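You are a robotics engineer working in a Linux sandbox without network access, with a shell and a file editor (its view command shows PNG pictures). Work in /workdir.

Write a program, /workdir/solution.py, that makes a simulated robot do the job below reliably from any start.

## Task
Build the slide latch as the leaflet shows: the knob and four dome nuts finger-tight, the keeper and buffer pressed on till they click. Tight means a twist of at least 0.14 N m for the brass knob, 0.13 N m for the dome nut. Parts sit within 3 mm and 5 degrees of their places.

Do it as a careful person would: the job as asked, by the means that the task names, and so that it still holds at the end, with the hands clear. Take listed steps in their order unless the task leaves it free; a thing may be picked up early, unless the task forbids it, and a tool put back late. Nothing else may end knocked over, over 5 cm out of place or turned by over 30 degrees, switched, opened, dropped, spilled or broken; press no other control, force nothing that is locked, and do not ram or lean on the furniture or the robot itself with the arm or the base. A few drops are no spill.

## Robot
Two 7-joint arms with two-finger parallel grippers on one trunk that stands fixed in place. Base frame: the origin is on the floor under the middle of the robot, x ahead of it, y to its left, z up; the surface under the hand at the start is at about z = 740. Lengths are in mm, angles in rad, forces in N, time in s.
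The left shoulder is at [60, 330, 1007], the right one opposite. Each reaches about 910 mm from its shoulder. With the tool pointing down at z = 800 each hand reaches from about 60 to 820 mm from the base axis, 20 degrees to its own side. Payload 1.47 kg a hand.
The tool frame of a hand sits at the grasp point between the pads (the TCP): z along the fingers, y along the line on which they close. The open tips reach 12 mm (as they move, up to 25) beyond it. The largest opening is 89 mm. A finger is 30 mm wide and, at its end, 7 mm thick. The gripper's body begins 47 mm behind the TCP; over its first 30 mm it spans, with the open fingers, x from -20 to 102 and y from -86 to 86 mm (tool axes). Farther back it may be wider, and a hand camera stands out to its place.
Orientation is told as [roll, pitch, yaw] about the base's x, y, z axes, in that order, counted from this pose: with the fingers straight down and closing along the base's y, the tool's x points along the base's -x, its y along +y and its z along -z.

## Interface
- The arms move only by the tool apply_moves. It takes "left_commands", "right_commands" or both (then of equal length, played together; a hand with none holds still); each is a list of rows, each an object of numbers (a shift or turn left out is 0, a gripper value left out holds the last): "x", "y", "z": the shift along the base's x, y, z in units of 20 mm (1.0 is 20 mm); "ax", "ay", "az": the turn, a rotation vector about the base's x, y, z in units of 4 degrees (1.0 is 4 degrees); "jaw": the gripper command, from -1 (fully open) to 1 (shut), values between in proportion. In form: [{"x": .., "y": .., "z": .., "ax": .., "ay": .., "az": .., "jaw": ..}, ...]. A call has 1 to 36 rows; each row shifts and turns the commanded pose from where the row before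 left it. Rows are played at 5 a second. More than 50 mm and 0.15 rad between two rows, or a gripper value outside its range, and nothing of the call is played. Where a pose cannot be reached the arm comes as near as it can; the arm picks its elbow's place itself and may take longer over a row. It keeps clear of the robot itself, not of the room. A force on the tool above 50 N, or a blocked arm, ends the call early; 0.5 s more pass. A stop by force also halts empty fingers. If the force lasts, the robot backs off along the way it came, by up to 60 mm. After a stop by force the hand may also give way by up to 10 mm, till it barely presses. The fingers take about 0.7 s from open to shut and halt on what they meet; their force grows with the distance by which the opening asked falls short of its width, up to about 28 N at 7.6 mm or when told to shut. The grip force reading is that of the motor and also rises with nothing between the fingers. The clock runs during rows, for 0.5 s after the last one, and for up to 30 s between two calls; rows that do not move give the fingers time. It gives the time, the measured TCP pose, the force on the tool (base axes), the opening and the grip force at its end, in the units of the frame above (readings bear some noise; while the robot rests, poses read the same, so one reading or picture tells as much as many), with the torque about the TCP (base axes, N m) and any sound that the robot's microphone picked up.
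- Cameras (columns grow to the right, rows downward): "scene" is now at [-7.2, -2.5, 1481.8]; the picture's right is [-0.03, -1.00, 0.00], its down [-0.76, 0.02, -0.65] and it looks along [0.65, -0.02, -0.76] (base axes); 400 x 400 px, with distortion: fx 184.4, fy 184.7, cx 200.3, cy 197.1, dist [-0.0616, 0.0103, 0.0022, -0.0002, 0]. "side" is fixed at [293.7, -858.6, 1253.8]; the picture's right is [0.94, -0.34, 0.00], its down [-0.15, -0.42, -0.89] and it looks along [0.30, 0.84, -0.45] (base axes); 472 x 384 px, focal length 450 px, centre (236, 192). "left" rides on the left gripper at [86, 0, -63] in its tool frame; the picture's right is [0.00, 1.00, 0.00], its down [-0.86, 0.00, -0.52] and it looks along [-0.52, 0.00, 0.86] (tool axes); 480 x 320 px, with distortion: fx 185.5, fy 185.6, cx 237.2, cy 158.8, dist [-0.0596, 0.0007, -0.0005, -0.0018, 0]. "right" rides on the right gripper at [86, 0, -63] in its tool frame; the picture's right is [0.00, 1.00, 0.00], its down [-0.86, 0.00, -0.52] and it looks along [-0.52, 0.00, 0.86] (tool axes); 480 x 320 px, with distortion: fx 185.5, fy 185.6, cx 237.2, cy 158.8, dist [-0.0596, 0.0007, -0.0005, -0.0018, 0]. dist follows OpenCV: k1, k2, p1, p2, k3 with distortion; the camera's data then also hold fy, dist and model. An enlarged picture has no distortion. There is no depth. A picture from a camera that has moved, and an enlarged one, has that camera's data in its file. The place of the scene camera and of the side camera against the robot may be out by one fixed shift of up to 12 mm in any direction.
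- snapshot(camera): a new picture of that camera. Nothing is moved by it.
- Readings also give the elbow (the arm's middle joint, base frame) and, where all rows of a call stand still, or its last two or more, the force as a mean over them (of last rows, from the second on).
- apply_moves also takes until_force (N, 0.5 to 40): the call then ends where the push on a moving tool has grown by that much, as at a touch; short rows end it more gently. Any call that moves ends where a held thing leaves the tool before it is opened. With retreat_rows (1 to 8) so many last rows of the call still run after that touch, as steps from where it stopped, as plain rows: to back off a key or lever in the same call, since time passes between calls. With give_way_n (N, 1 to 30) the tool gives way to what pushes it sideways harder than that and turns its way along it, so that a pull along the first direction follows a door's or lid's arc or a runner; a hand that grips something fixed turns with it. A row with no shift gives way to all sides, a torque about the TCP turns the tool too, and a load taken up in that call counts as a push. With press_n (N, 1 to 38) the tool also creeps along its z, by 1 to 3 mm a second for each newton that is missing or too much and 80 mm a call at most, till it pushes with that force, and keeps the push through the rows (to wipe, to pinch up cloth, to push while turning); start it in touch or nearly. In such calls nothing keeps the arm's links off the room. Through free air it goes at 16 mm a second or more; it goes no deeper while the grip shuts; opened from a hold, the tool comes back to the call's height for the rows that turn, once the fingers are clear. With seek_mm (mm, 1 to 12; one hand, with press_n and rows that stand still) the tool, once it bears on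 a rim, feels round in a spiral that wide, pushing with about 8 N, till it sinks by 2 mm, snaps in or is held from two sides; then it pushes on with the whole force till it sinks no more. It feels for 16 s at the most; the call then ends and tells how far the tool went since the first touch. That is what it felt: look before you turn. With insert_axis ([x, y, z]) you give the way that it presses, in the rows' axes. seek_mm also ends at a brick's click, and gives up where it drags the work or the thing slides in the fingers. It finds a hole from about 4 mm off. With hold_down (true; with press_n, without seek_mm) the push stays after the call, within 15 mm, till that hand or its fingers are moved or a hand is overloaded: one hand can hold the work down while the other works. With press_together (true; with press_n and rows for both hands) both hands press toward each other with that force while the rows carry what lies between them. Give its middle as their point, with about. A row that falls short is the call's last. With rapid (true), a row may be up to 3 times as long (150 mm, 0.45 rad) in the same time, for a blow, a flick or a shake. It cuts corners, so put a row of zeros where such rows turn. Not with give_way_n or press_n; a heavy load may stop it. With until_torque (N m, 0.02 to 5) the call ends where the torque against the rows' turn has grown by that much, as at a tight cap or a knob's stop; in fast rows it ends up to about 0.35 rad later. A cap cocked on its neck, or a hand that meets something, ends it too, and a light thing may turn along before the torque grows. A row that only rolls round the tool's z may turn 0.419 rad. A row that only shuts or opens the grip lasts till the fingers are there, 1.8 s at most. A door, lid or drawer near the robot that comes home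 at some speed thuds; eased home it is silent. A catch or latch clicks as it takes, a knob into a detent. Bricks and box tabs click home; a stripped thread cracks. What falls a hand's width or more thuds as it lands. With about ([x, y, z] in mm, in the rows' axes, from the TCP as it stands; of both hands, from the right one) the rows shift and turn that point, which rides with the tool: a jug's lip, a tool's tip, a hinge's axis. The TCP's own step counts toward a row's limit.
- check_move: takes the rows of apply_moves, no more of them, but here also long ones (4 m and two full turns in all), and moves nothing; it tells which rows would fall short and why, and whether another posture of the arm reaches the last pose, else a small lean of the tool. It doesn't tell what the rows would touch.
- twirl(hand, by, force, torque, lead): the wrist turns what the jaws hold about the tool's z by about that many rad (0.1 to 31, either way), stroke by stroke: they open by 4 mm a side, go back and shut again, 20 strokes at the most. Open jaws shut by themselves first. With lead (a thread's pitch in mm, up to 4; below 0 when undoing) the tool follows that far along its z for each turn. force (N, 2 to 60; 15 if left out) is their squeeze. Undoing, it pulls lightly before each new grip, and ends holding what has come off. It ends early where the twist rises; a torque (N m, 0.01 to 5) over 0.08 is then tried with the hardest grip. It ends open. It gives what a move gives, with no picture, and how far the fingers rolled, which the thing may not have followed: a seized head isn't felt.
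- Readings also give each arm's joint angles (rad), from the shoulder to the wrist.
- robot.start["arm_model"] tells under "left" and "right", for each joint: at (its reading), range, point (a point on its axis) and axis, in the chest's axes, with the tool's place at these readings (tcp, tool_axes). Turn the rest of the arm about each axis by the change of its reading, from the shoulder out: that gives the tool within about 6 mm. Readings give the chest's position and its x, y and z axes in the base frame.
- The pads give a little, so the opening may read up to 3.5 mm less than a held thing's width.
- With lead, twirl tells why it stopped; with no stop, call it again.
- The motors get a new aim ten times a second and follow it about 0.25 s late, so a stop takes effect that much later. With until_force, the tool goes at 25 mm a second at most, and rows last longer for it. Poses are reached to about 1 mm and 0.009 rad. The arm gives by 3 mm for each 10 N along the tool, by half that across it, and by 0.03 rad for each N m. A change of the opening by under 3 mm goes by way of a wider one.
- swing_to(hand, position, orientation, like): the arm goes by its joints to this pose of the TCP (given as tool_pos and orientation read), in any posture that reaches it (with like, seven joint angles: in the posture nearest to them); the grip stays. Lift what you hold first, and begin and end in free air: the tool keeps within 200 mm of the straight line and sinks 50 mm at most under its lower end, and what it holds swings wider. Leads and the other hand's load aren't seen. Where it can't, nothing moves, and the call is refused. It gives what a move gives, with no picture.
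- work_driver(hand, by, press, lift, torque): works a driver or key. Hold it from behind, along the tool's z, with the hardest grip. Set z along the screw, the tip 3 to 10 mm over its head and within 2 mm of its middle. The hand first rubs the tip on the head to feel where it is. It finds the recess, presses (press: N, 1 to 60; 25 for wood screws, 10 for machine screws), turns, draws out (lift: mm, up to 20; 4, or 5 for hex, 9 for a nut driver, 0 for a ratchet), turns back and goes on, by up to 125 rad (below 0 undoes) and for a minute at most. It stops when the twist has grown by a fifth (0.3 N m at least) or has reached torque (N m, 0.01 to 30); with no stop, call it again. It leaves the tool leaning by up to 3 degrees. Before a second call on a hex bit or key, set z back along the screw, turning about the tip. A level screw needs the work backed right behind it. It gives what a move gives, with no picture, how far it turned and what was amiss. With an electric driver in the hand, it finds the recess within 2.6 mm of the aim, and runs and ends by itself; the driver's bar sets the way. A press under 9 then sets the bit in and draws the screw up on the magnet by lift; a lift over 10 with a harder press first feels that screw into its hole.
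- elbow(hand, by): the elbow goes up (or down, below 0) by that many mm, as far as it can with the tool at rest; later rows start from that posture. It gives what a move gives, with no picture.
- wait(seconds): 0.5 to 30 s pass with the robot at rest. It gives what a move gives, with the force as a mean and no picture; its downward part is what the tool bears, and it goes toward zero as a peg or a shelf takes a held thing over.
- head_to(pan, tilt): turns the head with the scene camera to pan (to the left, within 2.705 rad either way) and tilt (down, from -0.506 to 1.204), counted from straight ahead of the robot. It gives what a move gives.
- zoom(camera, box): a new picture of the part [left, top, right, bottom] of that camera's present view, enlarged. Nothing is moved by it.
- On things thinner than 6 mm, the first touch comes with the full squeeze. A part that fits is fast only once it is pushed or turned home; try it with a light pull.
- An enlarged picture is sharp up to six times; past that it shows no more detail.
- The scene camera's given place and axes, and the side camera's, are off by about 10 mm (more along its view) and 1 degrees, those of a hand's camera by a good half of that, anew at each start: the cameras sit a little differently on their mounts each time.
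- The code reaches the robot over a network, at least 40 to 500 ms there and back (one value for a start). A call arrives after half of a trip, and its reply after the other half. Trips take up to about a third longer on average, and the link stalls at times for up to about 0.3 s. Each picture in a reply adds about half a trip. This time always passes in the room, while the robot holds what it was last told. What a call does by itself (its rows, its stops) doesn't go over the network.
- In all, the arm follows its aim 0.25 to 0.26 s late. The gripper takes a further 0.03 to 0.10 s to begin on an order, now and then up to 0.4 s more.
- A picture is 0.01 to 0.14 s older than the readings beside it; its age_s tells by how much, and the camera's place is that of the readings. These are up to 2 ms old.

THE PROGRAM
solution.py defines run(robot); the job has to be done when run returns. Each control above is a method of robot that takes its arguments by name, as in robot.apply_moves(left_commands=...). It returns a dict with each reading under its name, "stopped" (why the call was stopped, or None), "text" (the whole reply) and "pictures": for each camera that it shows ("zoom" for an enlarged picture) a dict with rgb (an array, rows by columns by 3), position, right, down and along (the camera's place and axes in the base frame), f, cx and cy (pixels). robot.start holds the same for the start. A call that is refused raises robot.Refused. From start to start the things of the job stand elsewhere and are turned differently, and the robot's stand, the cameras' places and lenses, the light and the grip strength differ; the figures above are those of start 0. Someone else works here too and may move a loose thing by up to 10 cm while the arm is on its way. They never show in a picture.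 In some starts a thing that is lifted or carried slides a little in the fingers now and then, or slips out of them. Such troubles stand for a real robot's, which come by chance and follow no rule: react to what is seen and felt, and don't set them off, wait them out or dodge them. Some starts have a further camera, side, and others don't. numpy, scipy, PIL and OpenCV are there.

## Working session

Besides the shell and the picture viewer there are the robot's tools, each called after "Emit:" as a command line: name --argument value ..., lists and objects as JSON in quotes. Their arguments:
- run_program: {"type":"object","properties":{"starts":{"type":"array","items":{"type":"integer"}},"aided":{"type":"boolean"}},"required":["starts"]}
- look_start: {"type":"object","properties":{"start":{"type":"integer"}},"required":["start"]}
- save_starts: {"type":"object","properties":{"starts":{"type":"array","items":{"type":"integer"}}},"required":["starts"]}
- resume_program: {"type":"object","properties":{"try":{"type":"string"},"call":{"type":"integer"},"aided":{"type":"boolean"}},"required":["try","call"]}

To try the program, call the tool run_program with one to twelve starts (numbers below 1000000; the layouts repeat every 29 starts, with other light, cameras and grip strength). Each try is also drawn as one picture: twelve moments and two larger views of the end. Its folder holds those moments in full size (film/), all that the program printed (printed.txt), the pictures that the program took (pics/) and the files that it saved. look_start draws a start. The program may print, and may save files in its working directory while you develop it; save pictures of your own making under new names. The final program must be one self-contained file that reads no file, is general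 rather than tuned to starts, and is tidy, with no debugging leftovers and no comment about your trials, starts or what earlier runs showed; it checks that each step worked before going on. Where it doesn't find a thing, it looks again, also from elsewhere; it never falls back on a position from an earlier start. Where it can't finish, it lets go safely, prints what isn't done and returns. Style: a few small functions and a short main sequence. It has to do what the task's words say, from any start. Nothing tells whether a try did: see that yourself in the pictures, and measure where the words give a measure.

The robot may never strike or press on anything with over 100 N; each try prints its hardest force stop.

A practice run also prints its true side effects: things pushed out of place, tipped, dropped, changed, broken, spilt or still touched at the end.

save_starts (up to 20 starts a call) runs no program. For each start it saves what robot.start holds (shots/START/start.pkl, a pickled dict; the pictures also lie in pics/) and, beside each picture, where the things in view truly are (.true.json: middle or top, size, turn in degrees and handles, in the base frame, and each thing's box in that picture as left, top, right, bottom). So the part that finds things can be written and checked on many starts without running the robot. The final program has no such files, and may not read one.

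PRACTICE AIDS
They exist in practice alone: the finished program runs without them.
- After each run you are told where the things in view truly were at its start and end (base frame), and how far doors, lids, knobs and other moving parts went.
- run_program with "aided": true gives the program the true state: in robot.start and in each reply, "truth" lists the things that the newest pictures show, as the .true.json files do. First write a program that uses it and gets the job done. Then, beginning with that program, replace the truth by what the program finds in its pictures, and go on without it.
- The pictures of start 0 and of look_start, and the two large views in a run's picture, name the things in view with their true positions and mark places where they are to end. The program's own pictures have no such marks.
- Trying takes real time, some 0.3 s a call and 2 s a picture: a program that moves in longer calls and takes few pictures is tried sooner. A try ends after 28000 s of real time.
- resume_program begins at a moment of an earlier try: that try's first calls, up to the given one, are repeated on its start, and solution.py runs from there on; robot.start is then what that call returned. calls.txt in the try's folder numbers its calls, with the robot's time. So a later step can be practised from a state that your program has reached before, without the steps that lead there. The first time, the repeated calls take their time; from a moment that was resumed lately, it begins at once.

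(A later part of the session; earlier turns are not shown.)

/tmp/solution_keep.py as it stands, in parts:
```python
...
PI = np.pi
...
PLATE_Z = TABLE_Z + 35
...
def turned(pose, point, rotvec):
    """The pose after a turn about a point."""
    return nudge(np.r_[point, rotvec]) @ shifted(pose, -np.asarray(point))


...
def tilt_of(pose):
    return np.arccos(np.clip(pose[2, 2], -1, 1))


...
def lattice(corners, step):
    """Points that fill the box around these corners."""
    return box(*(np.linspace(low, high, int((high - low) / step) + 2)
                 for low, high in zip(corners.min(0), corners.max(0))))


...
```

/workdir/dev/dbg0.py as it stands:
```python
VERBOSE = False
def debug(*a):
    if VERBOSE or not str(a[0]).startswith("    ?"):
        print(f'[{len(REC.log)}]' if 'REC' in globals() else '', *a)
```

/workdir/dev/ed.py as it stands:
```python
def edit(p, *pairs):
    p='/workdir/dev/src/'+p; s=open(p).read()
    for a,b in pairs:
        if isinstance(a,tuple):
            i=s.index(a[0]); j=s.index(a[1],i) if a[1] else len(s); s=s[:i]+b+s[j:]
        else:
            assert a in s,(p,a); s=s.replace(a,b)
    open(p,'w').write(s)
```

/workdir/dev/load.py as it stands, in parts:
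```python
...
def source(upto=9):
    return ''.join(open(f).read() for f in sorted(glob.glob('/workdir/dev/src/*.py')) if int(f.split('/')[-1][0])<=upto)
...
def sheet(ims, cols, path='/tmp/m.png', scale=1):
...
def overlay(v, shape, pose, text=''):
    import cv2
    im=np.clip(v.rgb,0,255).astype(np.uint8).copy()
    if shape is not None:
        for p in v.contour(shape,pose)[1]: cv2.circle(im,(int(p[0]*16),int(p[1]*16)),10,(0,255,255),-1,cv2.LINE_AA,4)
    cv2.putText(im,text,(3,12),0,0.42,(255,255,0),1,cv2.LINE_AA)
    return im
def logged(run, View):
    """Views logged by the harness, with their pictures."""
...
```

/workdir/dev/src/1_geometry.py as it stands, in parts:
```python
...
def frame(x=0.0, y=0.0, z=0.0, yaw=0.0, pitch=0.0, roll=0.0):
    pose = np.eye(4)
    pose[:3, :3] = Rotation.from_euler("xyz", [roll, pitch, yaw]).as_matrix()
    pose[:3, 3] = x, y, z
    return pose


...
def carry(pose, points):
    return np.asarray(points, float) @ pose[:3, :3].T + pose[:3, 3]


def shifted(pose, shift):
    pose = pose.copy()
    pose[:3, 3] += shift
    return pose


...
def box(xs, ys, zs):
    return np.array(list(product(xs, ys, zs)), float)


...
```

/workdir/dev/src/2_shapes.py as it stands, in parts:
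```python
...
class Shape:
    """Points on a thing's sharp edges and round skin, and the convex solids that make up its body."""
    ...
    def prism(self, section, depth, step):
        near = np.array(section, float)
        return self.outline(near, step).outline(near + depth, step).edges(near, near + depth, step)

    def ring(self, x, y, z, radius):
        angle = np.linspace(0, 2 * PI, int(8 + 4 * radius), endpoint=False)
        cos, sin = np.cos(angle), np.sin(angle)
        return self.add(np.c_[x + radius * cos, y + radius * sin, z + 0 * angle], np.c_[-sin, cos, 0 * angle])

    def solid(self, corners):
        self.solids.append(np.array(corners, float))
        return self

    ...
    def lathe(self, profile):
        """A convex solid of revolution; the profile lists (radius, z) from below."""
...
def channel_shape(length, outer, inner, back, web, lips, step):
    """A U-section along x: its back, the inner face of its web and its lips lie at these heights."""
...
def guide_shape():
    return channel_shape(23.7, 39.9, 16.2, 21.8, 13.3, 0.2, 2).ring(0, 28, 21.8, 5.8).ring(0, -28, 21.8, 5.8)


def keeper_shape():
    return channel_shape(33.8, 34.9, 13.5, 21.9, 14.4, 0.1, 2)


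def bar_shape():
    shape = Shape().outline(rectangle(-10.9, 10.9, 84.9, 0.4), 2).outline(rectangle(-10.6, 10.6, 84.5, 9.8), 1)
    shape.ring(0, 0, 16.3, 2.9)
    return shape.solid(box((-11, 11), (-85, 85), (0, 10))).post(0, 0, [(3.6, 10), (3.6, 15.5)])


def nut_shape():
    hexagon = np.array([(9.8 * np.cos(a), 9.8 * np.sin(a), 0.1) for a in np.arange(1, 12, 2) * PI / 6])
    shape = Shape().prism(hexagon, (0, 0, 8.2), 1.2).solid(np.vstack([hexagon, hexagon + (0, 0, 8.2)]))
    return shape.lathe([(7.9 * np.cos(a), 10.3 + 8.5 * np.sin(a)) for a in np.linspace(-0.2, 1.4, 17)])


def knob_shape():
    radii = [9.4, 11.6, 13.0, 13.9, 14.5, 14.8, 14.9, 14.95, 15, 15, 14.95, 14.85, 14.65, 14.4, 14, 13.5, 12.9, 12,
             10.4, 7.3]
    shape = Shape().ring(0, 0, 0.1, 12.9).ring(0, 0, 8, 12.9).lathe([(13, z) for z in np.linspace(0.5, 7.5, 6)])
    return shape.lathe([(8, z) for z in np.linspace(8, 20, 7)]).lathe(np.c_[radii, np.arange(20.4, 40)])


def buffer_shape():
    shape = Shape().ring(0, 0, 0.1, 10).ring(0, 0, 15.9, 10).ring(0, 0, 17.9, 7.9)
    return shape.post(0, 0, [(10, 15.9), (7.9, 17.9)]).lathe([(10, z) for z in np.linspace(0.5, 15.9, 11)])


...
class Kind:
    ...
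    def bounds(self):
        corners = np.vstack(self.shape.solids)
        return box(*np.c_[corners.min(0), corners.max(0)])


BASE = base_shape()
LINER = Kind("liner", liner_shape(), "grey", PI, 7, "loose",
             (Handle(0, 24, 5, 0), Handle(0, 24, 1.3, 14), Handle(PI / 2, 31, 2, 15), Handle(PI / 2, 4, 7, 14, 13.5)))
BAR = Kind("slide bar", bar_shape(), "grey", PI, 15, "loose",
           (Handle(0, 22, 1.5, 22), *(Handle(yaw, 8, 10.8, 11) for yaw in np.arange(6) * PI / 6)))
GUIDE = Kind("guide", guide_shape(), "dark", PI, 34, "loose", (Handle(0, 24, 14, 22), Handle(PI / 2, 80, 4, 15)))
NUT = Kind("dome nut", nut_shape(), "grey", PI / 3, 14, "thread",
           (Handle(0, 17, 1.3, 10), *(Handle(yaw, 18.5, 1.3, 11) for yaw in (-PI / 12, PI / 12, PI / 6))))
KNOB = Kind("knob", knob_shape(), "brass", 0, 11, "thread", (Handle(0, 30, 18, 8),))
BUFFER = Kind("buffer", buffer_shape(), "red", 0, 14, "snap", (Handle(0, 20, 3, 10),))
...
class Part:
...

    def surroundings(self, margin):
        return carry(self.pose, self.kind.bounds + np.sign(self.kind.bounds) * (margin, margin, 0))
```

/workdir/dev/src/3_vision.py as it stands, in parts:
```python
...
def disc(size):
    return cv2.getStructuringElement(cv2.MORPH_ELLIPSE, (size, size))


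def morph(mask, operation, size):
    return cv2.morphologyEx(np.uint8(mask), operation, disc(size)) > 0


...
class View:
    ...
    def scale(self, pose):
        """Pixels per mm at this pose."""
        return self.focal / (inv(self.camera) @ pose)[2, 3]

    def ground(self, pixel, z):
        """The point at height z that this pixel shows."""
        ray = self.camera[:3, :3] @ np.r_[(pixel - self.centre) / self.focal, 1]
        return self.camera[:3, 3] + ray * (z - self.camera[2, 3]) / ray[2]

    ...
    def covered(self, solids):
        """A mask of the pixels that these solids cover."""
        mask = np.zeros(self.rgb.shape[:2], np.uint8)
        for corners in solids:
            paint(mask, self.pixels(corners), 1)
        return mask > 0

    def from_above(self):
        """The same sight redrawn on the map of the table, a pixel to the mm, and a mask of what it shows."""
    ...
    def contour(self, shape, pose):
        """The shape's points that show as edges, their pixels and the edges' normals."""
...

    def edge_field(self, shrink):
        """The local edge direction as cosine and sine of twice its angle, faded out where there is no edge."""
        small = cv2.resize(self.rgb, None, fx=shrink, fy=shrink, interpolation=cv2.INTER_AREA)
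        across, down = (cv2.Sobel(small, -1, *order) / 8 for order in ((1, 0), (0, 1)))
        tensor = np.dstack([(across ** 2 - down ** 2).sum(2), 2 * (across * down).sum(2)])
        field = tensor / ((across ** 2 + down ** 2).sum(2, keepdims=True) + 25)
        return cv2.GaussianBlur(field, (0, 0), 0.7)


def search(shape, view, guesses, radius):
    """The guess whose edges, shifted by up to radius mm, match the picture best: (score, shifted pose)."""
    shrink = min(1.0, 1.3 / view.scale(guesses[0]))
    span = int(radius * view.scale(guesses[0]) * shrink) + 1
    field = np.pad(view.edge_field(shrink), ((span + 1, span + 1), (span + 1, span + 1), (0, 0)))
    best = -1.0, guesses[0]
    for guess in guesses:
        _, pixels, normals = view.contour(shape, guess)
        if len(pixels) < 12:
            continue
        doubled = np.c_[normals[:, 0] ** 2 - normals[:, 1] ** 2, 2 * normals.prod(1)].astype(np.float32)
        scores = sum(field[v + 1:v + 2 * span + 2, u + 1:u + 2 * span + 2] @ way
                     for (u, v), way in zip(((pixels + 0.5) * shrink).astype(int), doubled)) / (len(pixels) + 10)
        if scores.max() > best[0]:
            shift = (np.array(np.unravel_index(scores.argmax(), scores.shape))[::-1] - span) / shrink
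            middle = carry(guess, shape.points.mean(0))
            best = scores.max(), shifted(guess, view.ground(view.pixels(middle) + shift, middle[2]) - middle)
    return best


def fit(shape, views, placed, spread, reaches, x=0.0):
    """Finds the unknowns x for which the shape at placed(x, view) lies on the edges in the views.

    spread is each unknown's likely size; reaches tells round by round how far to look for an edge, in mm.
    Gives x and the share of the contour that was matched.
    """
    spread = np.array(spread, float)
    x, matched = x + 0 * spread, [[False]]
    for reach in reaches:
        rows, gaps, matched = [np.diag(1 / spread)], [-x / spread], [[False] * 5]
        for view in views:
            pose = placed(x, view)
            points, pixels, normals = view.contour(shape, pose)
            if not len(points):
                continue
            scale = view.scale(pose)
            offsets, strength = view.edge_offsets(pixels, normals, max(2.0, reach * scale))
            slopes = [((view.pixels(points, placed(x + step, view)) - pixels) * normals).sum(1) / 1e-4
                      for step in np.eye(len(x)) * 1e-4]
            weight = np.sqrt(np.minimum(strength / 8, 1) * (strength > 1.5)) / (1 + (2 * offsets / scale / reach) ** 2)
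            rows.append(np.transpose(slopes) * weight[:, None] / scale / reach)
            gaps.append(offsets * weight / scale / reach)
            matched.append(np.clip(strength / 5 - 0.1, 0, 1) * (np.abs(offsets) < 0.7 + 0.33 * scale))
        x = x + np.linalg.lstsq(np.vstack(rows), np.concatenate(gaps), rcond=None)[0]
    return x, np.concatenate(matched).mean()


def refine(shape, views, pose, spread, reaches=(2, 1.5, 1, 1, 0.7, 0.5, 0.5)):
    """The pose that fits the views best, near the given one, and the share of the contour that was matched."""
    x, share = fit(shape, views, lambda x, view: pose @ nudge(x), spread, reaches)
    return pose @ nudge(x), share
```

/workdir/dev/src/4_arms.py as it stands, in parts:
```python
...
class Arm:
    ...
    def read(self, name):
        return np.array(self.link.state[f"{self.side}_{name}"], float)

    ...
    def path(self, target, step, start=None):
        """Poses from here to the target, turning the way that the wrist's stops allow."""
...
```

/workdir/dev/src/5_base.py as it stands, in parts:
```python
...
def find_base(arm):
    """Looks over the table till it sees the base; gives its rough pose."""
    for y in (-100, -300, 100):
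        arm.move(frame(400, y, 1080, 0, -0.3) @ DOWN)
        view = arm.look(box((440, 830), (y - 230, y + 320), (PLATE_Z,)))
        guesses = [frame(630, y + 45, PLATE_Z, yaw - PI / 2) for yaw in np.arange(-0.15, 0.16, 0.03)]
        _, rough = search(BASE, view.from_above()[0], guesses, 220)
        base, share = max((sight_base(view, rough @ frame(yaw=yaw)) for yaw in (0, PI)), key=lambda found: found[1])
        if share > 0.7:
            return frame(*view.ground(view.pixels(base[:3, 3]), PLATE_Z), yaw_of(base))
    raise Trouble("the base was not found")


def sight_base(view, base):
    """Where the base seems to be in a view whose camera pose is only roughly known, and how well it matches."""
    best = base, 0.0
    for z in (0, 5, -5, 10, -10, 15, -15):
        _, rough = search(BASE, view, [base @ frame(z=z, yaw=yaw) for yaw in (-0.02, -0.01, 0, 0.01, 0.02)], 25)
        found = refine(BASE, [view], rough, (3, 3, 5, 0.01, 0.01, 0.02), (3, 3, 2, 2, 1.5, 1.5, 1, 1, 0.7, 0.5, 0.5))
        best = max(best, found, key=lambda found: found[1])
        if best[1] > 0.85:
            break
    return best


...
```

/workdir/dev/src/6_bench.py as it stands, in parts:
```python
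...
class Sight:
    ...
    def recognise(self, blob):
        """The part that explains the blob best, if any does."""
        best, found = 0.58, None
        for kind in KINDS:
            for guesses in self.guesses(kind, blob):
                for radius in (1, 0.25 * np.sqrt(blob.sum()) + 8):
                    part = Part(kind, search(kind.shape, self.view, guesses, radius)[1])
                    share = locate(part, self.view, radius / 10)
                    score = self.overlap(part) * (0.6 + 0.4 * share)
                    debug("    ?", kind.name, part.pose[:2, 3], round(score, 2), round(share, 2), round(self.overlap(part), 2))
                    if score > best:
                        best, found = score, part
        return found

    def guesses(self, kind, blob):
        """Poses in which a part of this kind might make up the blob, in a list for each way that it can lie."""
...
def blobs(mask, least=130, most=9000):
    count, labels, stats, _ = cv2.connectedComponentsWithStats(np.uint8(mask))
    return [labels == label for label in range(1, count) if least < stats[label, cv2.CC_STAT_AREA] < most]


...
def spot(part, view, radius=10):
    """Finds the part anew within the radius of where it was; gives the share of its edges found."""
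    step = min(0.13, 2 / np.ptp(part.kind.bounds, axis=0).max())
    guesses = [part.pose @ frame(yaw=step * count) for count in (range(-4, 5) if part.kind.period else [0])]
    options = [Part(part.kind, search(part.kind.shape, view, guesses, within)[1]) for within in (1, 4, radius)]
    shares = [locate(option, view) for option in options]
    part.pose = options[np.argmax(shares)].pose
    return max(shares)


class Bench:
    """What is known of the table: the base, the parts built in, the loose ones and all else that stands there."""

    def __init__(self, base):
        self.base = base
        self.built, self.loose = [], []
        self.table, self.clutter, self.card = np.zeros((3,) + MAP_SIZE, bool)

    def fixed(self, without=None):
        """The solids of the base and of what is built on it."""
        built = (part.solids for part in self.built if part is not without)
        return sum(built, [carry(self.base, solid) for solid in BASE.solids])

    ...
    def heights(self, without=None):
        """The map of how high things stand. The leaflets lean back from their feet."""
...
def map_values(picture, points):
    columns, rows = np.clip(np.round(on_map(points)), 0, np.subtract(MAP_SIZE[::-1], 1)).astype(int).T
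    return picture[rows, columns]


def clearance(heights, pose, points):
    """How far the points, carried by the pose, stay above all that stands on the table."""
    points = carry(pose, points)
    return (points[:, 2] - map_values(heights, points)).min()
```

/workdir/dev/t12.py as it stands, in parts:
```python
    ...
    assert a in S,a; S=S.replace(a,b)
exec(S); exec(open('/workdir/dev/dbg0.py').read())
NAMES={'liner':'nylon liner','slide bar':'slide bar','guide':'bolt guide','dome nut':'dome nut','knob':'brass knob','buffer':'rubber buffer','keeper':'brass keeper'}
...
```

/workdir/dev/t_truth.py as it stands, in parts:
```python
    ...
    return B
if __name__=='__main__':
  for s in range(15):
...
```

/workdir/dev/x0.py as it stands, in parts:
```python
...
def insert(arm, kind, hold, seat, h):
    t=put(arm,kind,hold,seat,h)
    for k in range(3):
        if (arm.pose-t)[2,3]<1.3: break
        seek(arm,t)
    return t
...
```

View /tmp/m.png

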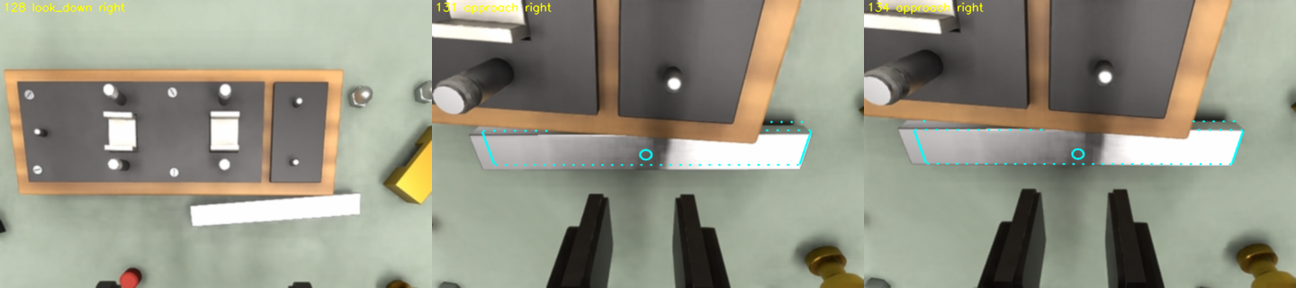

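```bash
cd /workdir; cat > /tmp/e.py <<'EOF'
import sys; sys.path.insert(0,'/workdir/dev')
from ed import edit
edit('3_vision.py',
(("    def edge_field(self, shrink):","def fit("),'''    def edge_field(self, shrink):
        """The local edge direction as cosine and sine of twice its angle, faded out where there is no edge."""
        small = cv2.resize(self.rgb, None, fx=shrink, fy=shrink, interpolation=cv2.INTER_AREA)
        across, down = (cv2.Sobel(small, -1, *order) / 8 for order in ((1, 0), (0, 1)))
        tensor = np.dstack([(across ** 2 - down ** 2).sum(2), 2 * (across * down).sum(2)])
        field = tensor / ((across ** 2 + down ** 2).sum(2, keepdims=True) + 25)
        return cv2.GaussianBlur(field, (0, 0), 0.7)

    def matcher(self, shape, point, shifts):
        """A function that scores a pose near the point, for each of the shifts, by the edges that it lies on."""
        shrink = min(1.0, 1.3 / self.scale(frame(*point)))
        offsets = np.round((self.pixels(point + shifts) - self.pixels(point)) * shrink).astype(int)
        span = np.abs(offsets).max() + 1
        field = np.pad(self.edge_field(shrink), ((span, span + 2), (span, span + 2), (0, 0)))
        cells = (offsets + span) @ (1, 2 * span + 1)

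        def scores(pose):
            _, pixels, normals = self.contour(shape, pose)
            doubled = np.c_[normals[:, 0] ** 2 - normals[:, 1] ** 2, 2 * normals.prod(1)].astype(np.float32)
            total = np.zeros((2 * span + 1,) * 2, np.float32)
            for (u, v), way in zip(((pixels + 0.5) * shrink).astype(int), doubled):
                total += field[v:v + 2 * span + 1, u:u + 2 * span + 1] @ way
            return total.ravel()[cells] / (len(pixels) + 10)

        return scores


def search(shape, views, guesses, radius, rises=(0,)):
    """The guess that matches the views best, shifted by up to the radius and by one of the rises: (score, pose)."""
    steps = np.linspace(-radius, radius, 2 * int(radius / 0.75) + 1)
    shifts = box(steps, steps, rises)
    matchers = [view.matcher(shape, carry(guesses[0], shape.points.mean(0)), shifts) for view in views]
    best = -1.0, guesses[0]
    for guess in guesses:
        scores = sum(matcher(guess) for matcher in matchers) / len(views)
        if scores.max() > best[0]:
            best = scores.max(), shifted(guess, shifts[scores.argmax()])
    return best


'''))
edit('1_geometry.py',("    return np.array(list(product(xs, ys, zs)), float)","    return np.stack(np.meshgrid(xs, ys, zs, indexing=\"ij\"), -1).reshape(-1, 3).astype(float)"))
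edit('5_base.py',("search(BASE, view.from_above()[0], guesses","search(BASE, [view.from_above()[0]], guesses"),("search(BASE, view, [","search(BASE, [view], ["))
edit('6_bench.py',("search(kind.shape, self.view, guesses","search(kind.shape, [self.view], guesses"),("search(part.kind.shape, view, guesses","search(part.kind.shape, [view], guesses"))
EOF
python3 /tmp/e.py
cat > dev/ev.py <<'EOF'
import sys,time; sys.path.insert(0,'/workdir/dev')
from load import *
def events(G, run='027'):
    K={k.name:k for k in G['KINDS']}; out=[]
    for d in sorted(glob.glob(f'/workdir/runs/{run}_*')):
        try: E=pickle.load(open(d+'/events.pkl','rb'))
        except FileNotFoundError: continue
        V={v.meta['n']:v for v in logged(d.split('/')[-1],G['View'])}
        for e in E:
            n0,n1,n2,n3,n4=e['n']; e['kind']=K[e['kind']]; e['name']=f"{d[-2:]}/{n1} {e['kind'].name}"
            e['before'],e['after'],e['down']=V[n0],V[n1],V.get(n2); e['views']=[V[n] for n in V if n3<n<=n4]
            b=G['Bench'](e['base']); b.built=[G['Part'](K[k],p) for k,p in e['built']]; e['bench']=b
            out.append(e)
    return out
EOF
python3 - <<'EOF'
import sys; sys.path.insert(0,'/workdir/dev')
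from ev import *
exec(source(9))
E=events(globals()); B=[e for e in E if e['on_base'] or e['truth']['centre'][2]>760]; print(len(E),len(B))
ims=[]
for e in B:
    a,b=e['before'],e['after']
    corners=carry(e['base'],box((-100,100),(-50,50),(0,)))
    warp=cv2.getPerspectiveTransform(*(v.pixels(corners).astype(np.float32) for v in (a,b)))
    old=cv2.warpPerspective(a.rgb,warp,tuple(b.size),borderMode=cv2.BORDER_REPLICATE)
    gap=np.maximum(b.rgb-cv2.dilate(old,disc(3)),cv2.erode(old,disc(3))-b.rgb).max(2)
    im=np.clip(gap*8,0,255).astype(np.uint8); im=np.dstack([im]*3).copy()
    cv2.circle(im,tuple(b.pixels(e['truth']['centre']).astype(int).tolist()),3,(255,0,0),-1)
    cv2.putText(im,e['name'],(3,50),0,0.7,(255,255,0),1,cv2.LINE_AA); ims.append(im[30:270])
sheet(ims,5,scale=0.6)
EOF
```

```text
69 27
```

View /tmp/m.png

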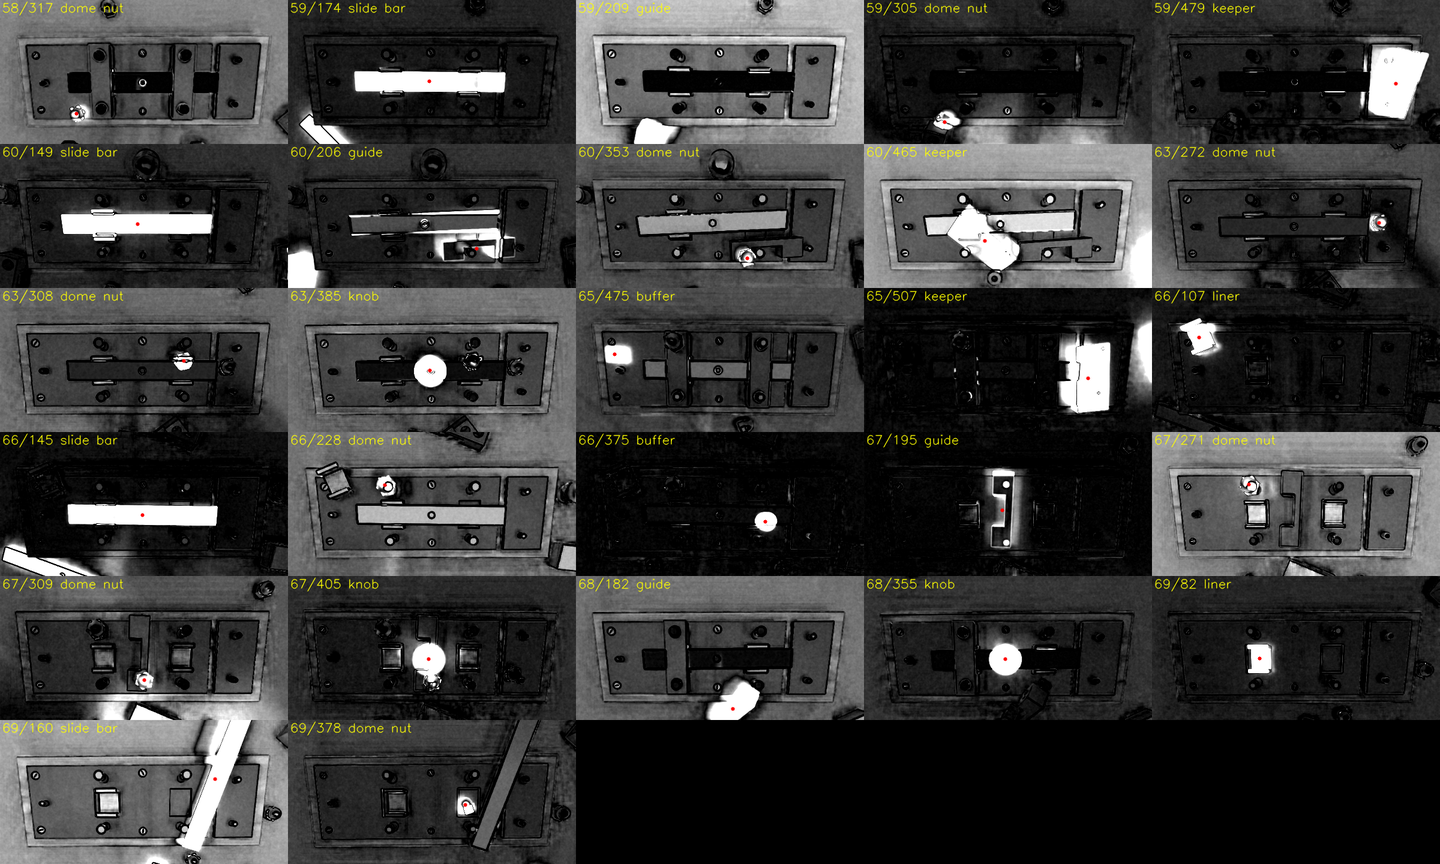

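```bash
cd /workdir; cat > /tmp/e.py <<'EOF'
import sys; sys.path.insert(0,'/workdir/dev')
from ed import edit
edit('2_shapes.py',
('''        return box(*np.c_[corners.min(0), corners.max(0)])
''','''        return box(*np.c_[corners.min(0), corners.max(0)])

    @cached_property
    def size(self):
        return np.ptp(self.bounds, axis=0).max()

    def lying(self, turn, x, y, floor):
        """The pose, turned like this, in which the part's middle is over x, y and it just touches the floor."""
        middle = carry(turn, self.bounds.mean(0))
        lowest = carry(turn, np.vstack(self.shape.solids))[:, 2].min()
        return shifted(turn, (x - middle[0], y - middle[1], floor - lowest))
'''),
('''    def surroundings(self, margin):
        return carry(self.pose, self.kind.bounds + np.sign(self.kind.bounds) * (margin, margin, 0))''',
'''    def surroundings(self, margin):
        corners = carry(self.pose, self.kind.bounds)
        return np.vstack([corners + shift for shift in box((-margin, margin), (-margin, margin), (0,))])'''))
edit('6_bench.py',
("class Bench:",'''def changes(before, after, solids):
    """The places on these solids where two views from one place differ, the largest first."""
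    corners = box((500, 700), (-100, 100), (PLATE_Z,))
    warp = cv2.getPerspectiveTransform(*(view.pixels(corners).astype(np.float32) for view in (before, after)))
    old = cv2.warpPerspective(before.rgb, warp, after.size, borderMode=cv2.BORDER_REPLICATE)
    region = after.covered(solids)
    old = old * np.median((after.rgb[region] + 1) / (old[region] + 1), 0).astype(np.float32)
    old, new = np.log(np.maximum(old, 0) + 20), np.log(np.maximum(after.rgb, 0) + 20)
    gap = np.maximum(new - cv2.dilate(old, disc(3)), cv2.erode(old, disc(3)) - new).max(2)
    found = blobs(morph(morph(gap > 0.15, cv2.MORPH_CLOSE, 7), cv2.MORPH_OPEN, 5), 120, np.inf)
    found = sorted((blob for blob in found if (blob & region).sum() > 80), key=np.sum, reverse=True)
    return [after.ground(np.array(ndimage.center_of_mass(blob)[::-1]), PLATE_Z + 12) for blob in found]


RESTS = frame(), frame(pitch=PI / 2), frame(roll=PI / 2), frame(roll=PI)


def climb(kind, views, pose):
    """Tips and turns a pose by ever smaller steps while it matches the views better."""
    for step in (0.3, 0.3, 0.15, 0.15, 0.07, 0.07):
        middle = Part(kind, pose).middle
        turns = box((0, -step, step), (0, -step, step), (0, -step, step)) * min(1, 40 / kind.size)
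        _, pose = search(kind.shape, views, [turned(pose, middle, turn) for turn in turns], 3, np.arange(-4.5, 5, 1.5))
    return pose


def identify(part, views, floors):
    """Finds how a part lies near its place, on or over these floors; gives the share of its edges found."""
    kind, (x, y, _), options = part.kind, part.middle, []
    flat = np.ptp(floors) < 1
    for rest in RESTS:
        period = kind.period if abs(rest[2, 2]) > 0.5 else 2 * PI
        guesses = [kind.lying(frame(yaw=yaw) @ rest, x, y, floors.max())
                   for yaw in np.arange(0, period + 0.01, min(0.2, 5 / kind.size))]
        rises = np.arange(0, floors.min() - floors.max() - 1, -1.5)
        score, pose = search(kind.shape, views, guesses, 10 + kind.size / 4, rises)
        for start in [pose] if flat else [pose, climb(kind, views, pose)]:
            pose, share = refine(kind.shape, views, start, (2, 2, 2, 0.1, 0.1, 0.1), (2, 2, 1.5, 1.5, 1, 1, 0.7, 0.5, 0.5))
            debug("    ? rest", round(score, 2), round(share, 2), Part(kind, pose).middle, round(np.degrees(tilt_of(pose))))
            options.append((share, pose))
    share, part.pose = max(options, key=lambda option: option[0])
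    return share


class Bench:'''))
EOF
python3 /tmp/e.py
cat > dev/t13.py <<'EOF'
from ev import *
import multiprocessing as mp
S=source(7)
for a,b in zip(sys.argv[2::2],sys.argv[3::2]):
    assert a in S,a; S=S.replace(a,b)
exec(S); exec(open('/workdir/dev/dbg0.py').read()); cv2.setNumThreads(1)
E=events(globals()); sel=sys.argv[1]
if sel=='base': E=[e for e in E if e['truth']['centre'][2]>760]
elif sel=='table': E=[e for e in E if e['truth']['centre'][2]<=760]
elif sel!='all': E=[e for e in E if e['name'].split()[0] in sel.split(',')]; VERBOSE=True
def one(i):
    e=E[i]; t=e['truth']; c=np.array(t['centre']); p=Part(e['kind'],e['guess'].copy()); t0=time.time()
    ch=changes(e['before'],e['after'],e['bench'].fixed()); d=[round(norm((x-c)[:2])) for x in ch]
    floors=map_values(e['bench'].heights(),p.middle+lattice(box(*[(-p.kind.size/2,p.kind.size/2)]*2,(0,)),4))
    sh=identify(p,e['views'],floors)
    S_=np.vstack(p.solids); mid=(S_.max(0)+S_.min(0))/2
    err=min(norm(p.middle-c),norm(mid-c)); tl=np.degrees(tilt_of(p.pose)); bad=err>3 or abs(tl-t['tilt'])>8
    return bad,sh,f"{e['name']:18} diff {d} views {len(e['views'])} z {c[2]} tilt {t['tilt']:3} -> {tl:4.0f} err {err:4.1f} share {sh:.2f} t {time.time()-t0:.0f} {'BAD' if bad else ''}",p.pose
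if __name__=='__main__':
    R=mp.Pool(2).map(one,range(len(E)),1) if len(E)>4 else [one(i) for i in range(len(E))]
    for r in R:
        if r[0] or r[1]<0.7 or len(E)<5: print(r[2])
    print(len(R),'bad',sum(r[0] for r in R),'good shares',np.percentile([r[1] for r in R if not r[0]] or [0],[0,10,50,100]))
    pickle.dump({e['name']:r for e,r in zip(E,R)},open(f'/tmp/t13_{sel[:5].replace("/","_")}.pkl','wb'))
EOF
cd dev; export OMP_NUM_THREADS=1 OPENBLAS_NUM_THREADS=1; time python3 t13.py all
```

```text
59/174 slide bar   diff [2] views 3 z 785.0 tilt   0 ->  176 err  6.3 share 0.93 t 24 BAD
59/339 dome nut    diff [] views 3 z 748.0 tilt 114 ->   93 err  1.1 share 0.55 t 2 BAD
59/444 buffer      diff [] views 3 z 749.0 tilt   0 ->  179 err  2.3 share 0.99 t 1 BAD
60/149 slide bar   diff [4] views 3 z 786.0 tilt   7 ->  169 err  5.5 share 0.87 t 24 BAD
60/206 guide       diff [11, 41] views 3 z 787.0 tilt  90 ->   86 err 37.8 share 0.83 t 21 BAD
60/315 dome nut    diff [] views 3 z 748.0 tilt 110 ->   97 err  0.4 share 0.75 t 1 BAD
60/465 keeper      diff [2] views 3 z 805.0 tilt  36 ->    5 err 13.3 share 0.44 t 12 BAD
63/235 dome nut    diff [] views 3 z 748.0 tilt 101 ->   95 err  1.3 share 0.69 t 2 
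63/345 dome nut    diff [] views 3 z 748.0 tilt 103 ->    1 err  3.9 share 0.51 t 1 BAD
66/261 dome nut    diff [] views 3 z 748.0 tilt 102 ->  171 err 10.0 share 0.52 t 9 BAD
66/375 buffer      diff [2] views 3 z 794.0 tilt   1 ->  179 err  2.1 share 0.98 t 6 BAD
67/309 dome nut    diff [2] views 3 z 808.0 tilt   0 ->  178 err 25.4 share 0.54 t 2 BAD
67/405 knob        diff [3] views 3 z 819.0 tilt   0 ->  179 err 24.6 share 0.53 t 2 BAD
68/182 guide       diff [9] views 3 z 776.0 tilt  90 ->   10 err 35.6 share 0.37 t 23 BAD
68/217 dome nut    diff [] views 3 z 748.0 tilt 105 ->   89 err  0.7 share 0.55 t 2 BAD
68/298 dome nut    diff [140, 115, 119] views 3 z 748.0 tilt 102 ->    4 err  4.3 share 0.52 t 2 BAD
68/396 buffer      diff [] views 3 z 749.0 tilt   0 ->  179 err  2.4 share 0.99 t 1 BAD
69/160 slide bar   diff [13] views 3 z 777.0 tilt 180 ->    1 err  5.7 share 0.79 t 22 BAD
69/378 dome nut    diff [2] views 3 z 780.0 tilt  90 ->   91 err  2.9 share 0.60 t 1 
69/445 buffer      diff [] views 3 z 752.0 tilt 119 ->  173 err  3.7 share 0.65 t 1 BAD
69 bad 18 good shares [0.6  0.79 0.89 0.99]
real	4m0.236s
user	7m49.252s
sys	0m1.930s
```

```bash
cd /workdir/dev; cat > showev.py <<'EOF'
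from ev import *
exec(source(7))
E={e['name'].split()[0]:e for e in events(globals())}; R={k.split()[0]:v for k,v in pickle.load(open(f'/tmp/t13_{sys.argv[1]}.pkl','rb')).items()}
ims=[]
import cv2
for n in sys.argv[2].split(','):
    e=E[n]
    for v in e['views'][:int(sys.argv[3])]:
        im=overlay(v,e['kind'].shape if len(sys.argv)<5 else None,R[n][3],''); c=v.pixels(e['truth']['centre']); r=(e['kind'].size*0.55+8)*v.scale(frame(*e['truth']['centre']))
        M=np.array([[110/r,0,110-c[0]*110/r],[0,110/r,110-c[1]*110/r]]); im=cv2.warpAffine(im,M,(220,220),flags=cv2.INTER_CUBIC)
        cv2.putText(im,f"{n} t{e['truth']['tilt']}",(3,12),0,0.45,(255,255,0),1,cv2.LINE_AA); ims.append(im)
sheet(ims,6)
EOF
python3 showev.py all 59/339,63/345,66/261,68/298,59/444,69/445,59/174,69/160 3 raw
```

```text
(no output)
```

View /tmp/m.png

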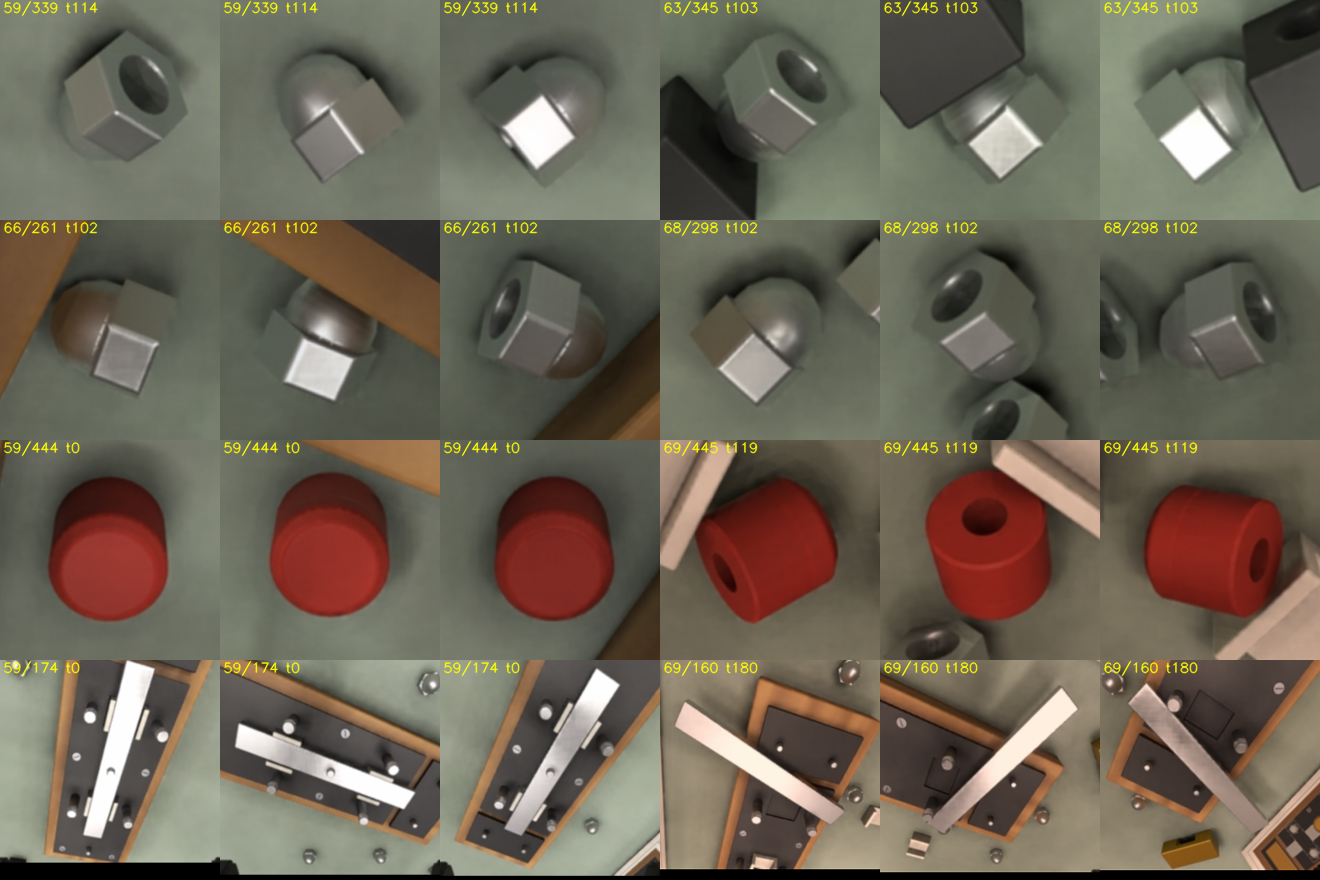

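```bash
cd /workdir; cat > /tmp/e.py <<'EOF'
import sys; sys.path.insert(0,'/workdir/dev')
from ed import edit
edit('2_shapes.py',
("    def ring(self, x, y, z, radius):\n        angle = np.linspace(0, 2 * PI, int(8 + 4 * radius), endpoint=False)",
 "    def ring(self, x, y, z, radius, count=None):\n        angle = np.linspace(0, 2 * PI, count or int(8 + 4 * radius), endpoint=False)"),
("    return channel_shape(23.7, 39.9, 16.2, 21.8, 13.3, 0.2, 2).ring(0, 28, 21.8, 5.8).ring(0, -28, 21.8, 5.8)",
 "    shape = channel_shape(23.7, 39.9, 16.2, 21.8, 13.3, 0.2, 2)\n    for y, z in product((-28, 28), (0.2, 21.8)):\n        shape.ring(0, y, z, 5.8)\n    return shape"),
("    return channel_shape(33.8, 34.9, 13.5, 21.9, 14.4, 0.1, 2)","    return channel_shape(33.8, 34.9, 13.5, 21.9, 14.4, 0.1, 2).ring(0, 25, 0.1, 3.6).ring(0, -25, 0.1, 3.6)"),
("shape.ring(0, 0, 16.3, 2.9)","shape.ring(0, 0, 16.3, 2.9, 36)"),
("Shape().prism(hexagon, (0, 0, 8.2), 1.2).solid(","Shape().prism(hexagon, (0, 0, 8.2), 1.2).ring(0, 0, 0.1, 5.2).solid("),
("Shape().ring(0, 0, 0.1, 12.9).ring(0, 0, 8, 12.9).lathe([(13, z) for z in np.linspace(0.5, 7.5, 6)])","Shape().ring(0, 0, 0.1, 4.2).ring(0, 0, 0.1, 12.9).ring(0, 0, 8, 12.9)\n    shape.lathe([(13, z) for z in np.linspace(0.5, 7.5, 6)])"),
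("Shape().ring(0, 0, 0.1, 10).ring(","Shape().ring(0, 0, 0.1, 3.6, 36).ring(0, 0, 0.1, 10).ring("),
)
edit('6_bench.py',(("def identify(","class Bench"),'''def identify(part, views, heights):
    """Finds how a part lies near its place on this map of heights; gives the share of its edges found."""
    kind, (x, y, _), options = part.kind, part.middle, []
    floors = map_values(heights, part.middle + lattice(box(*[(-kind.size / 2, kind.size / 2)] * 2, (0,)), 4))
    rises = np.arange(0, floors.min() - floors.max() - 1, -1.5)
    for rest in RESTS:
        yaws = np.arange(0, (kind.period if abs(rest[2, 2]) > 0.5 else 2 * PI) + 0.01, min(0.2, 5 / kind.size))
        guesses = [kind.lying(frame(yaw=yaw) @ rest, x, y, floors.max()) for yaw in yaws]
        _, rough = search(kind.shape, views, guesses, 10 + kind.size / 4, rises)
        for start in rough, climb(kind, views, rough):
            pose, share = refine(kind.shape, views, start, (2, 2, 2, 0.1, 0.1, 0.1), (2, 2, 1.5, 1.5, 1, 1, 0.7, 0.5, 0.5))
            count = sum(len(view.contour(kind.shape, pose)[0]) for view in views)
            sunk = -clearance(cv2.erode(heights, disc(7)), pose, kind.shape.points)
            score = share * count / (count + 30) + 0.06 * (tilt_of(pose) < 0.3) - 0.05 * np.clip(sunk - 1.5, 0, 5)
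            debug("    ? rest", round(score, 2), round(share, 2), count, round(sunk, 1), Part(kind, pose).middle, round(np.degrees(tilt_of(pose))))
            options.append((score, share, pose))
    _, share, part.pose = max(options, key=lambda option: option[0])
    return share


'''))
EOF
python3 /tmp/e.py; cd dev; python3 - <<'EOF'
s=open('t13.py').read()
i=s.index("    floors=map"); j=s.index("    S_=")
s=s[:i]+"    sh=identify(p,e['views'],e['bench'].heights())\n"+s[j:]
open('t13.py','w').write(s)
EOF
export OMP_NUM_THREADS=1 OPENBLAS_NUM_THREADS=1; time python3 t13.py all
```

```text
60/206 guide       diff [11, 41] views 3 z 787.0 tilt  90 ->   99 err 49.3 share 0.44 t 23 BAD
60/465 keeper      diff [2] views 3 z 805.0 tilt  36 ->    5 err 13.3 share 0.44 t 12 BAD
63/345 dome nut    diff [] views 3 z 748.0 tilt 103 ->    1 err  3.9 share 0.51 t 9 BAD
66/261 dome nut    diff [] views 3 z 748.0 tilt 102 ->    5 err  4.0 share 0.50 t 10 BAD
67/309 dome nut    diff [2] views 3 z 808.0 tilt   0 ->    2 err 26.8 share 0.51 t 9 BAD
68/182 guide       diff [9] views 3 z 776.0 tilt  90 ->   90 err 18.0 share 0.40 t 25 BAD
68/298 dome nut    diff [140, 115, 119] views 3 z 748.0 tilt 102 ->    4 err  4.3 share 0.52 t 10 BAD
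69/160 slide bar   diff [13] views 3 z 777.0 tilt 180 ->    1 err  5.6 share 0.73 t 22 BAD
69/445 buffer      diff [] views 3 z 752.0 tilt 119 ->   16 err  3.5 share 0.60 t 8 BAD
69 bad 9 good shares [0.74 0.83 0.89 0.99]
real	7m48.999s
user	15m18.559s
sys	0m1.788s
```

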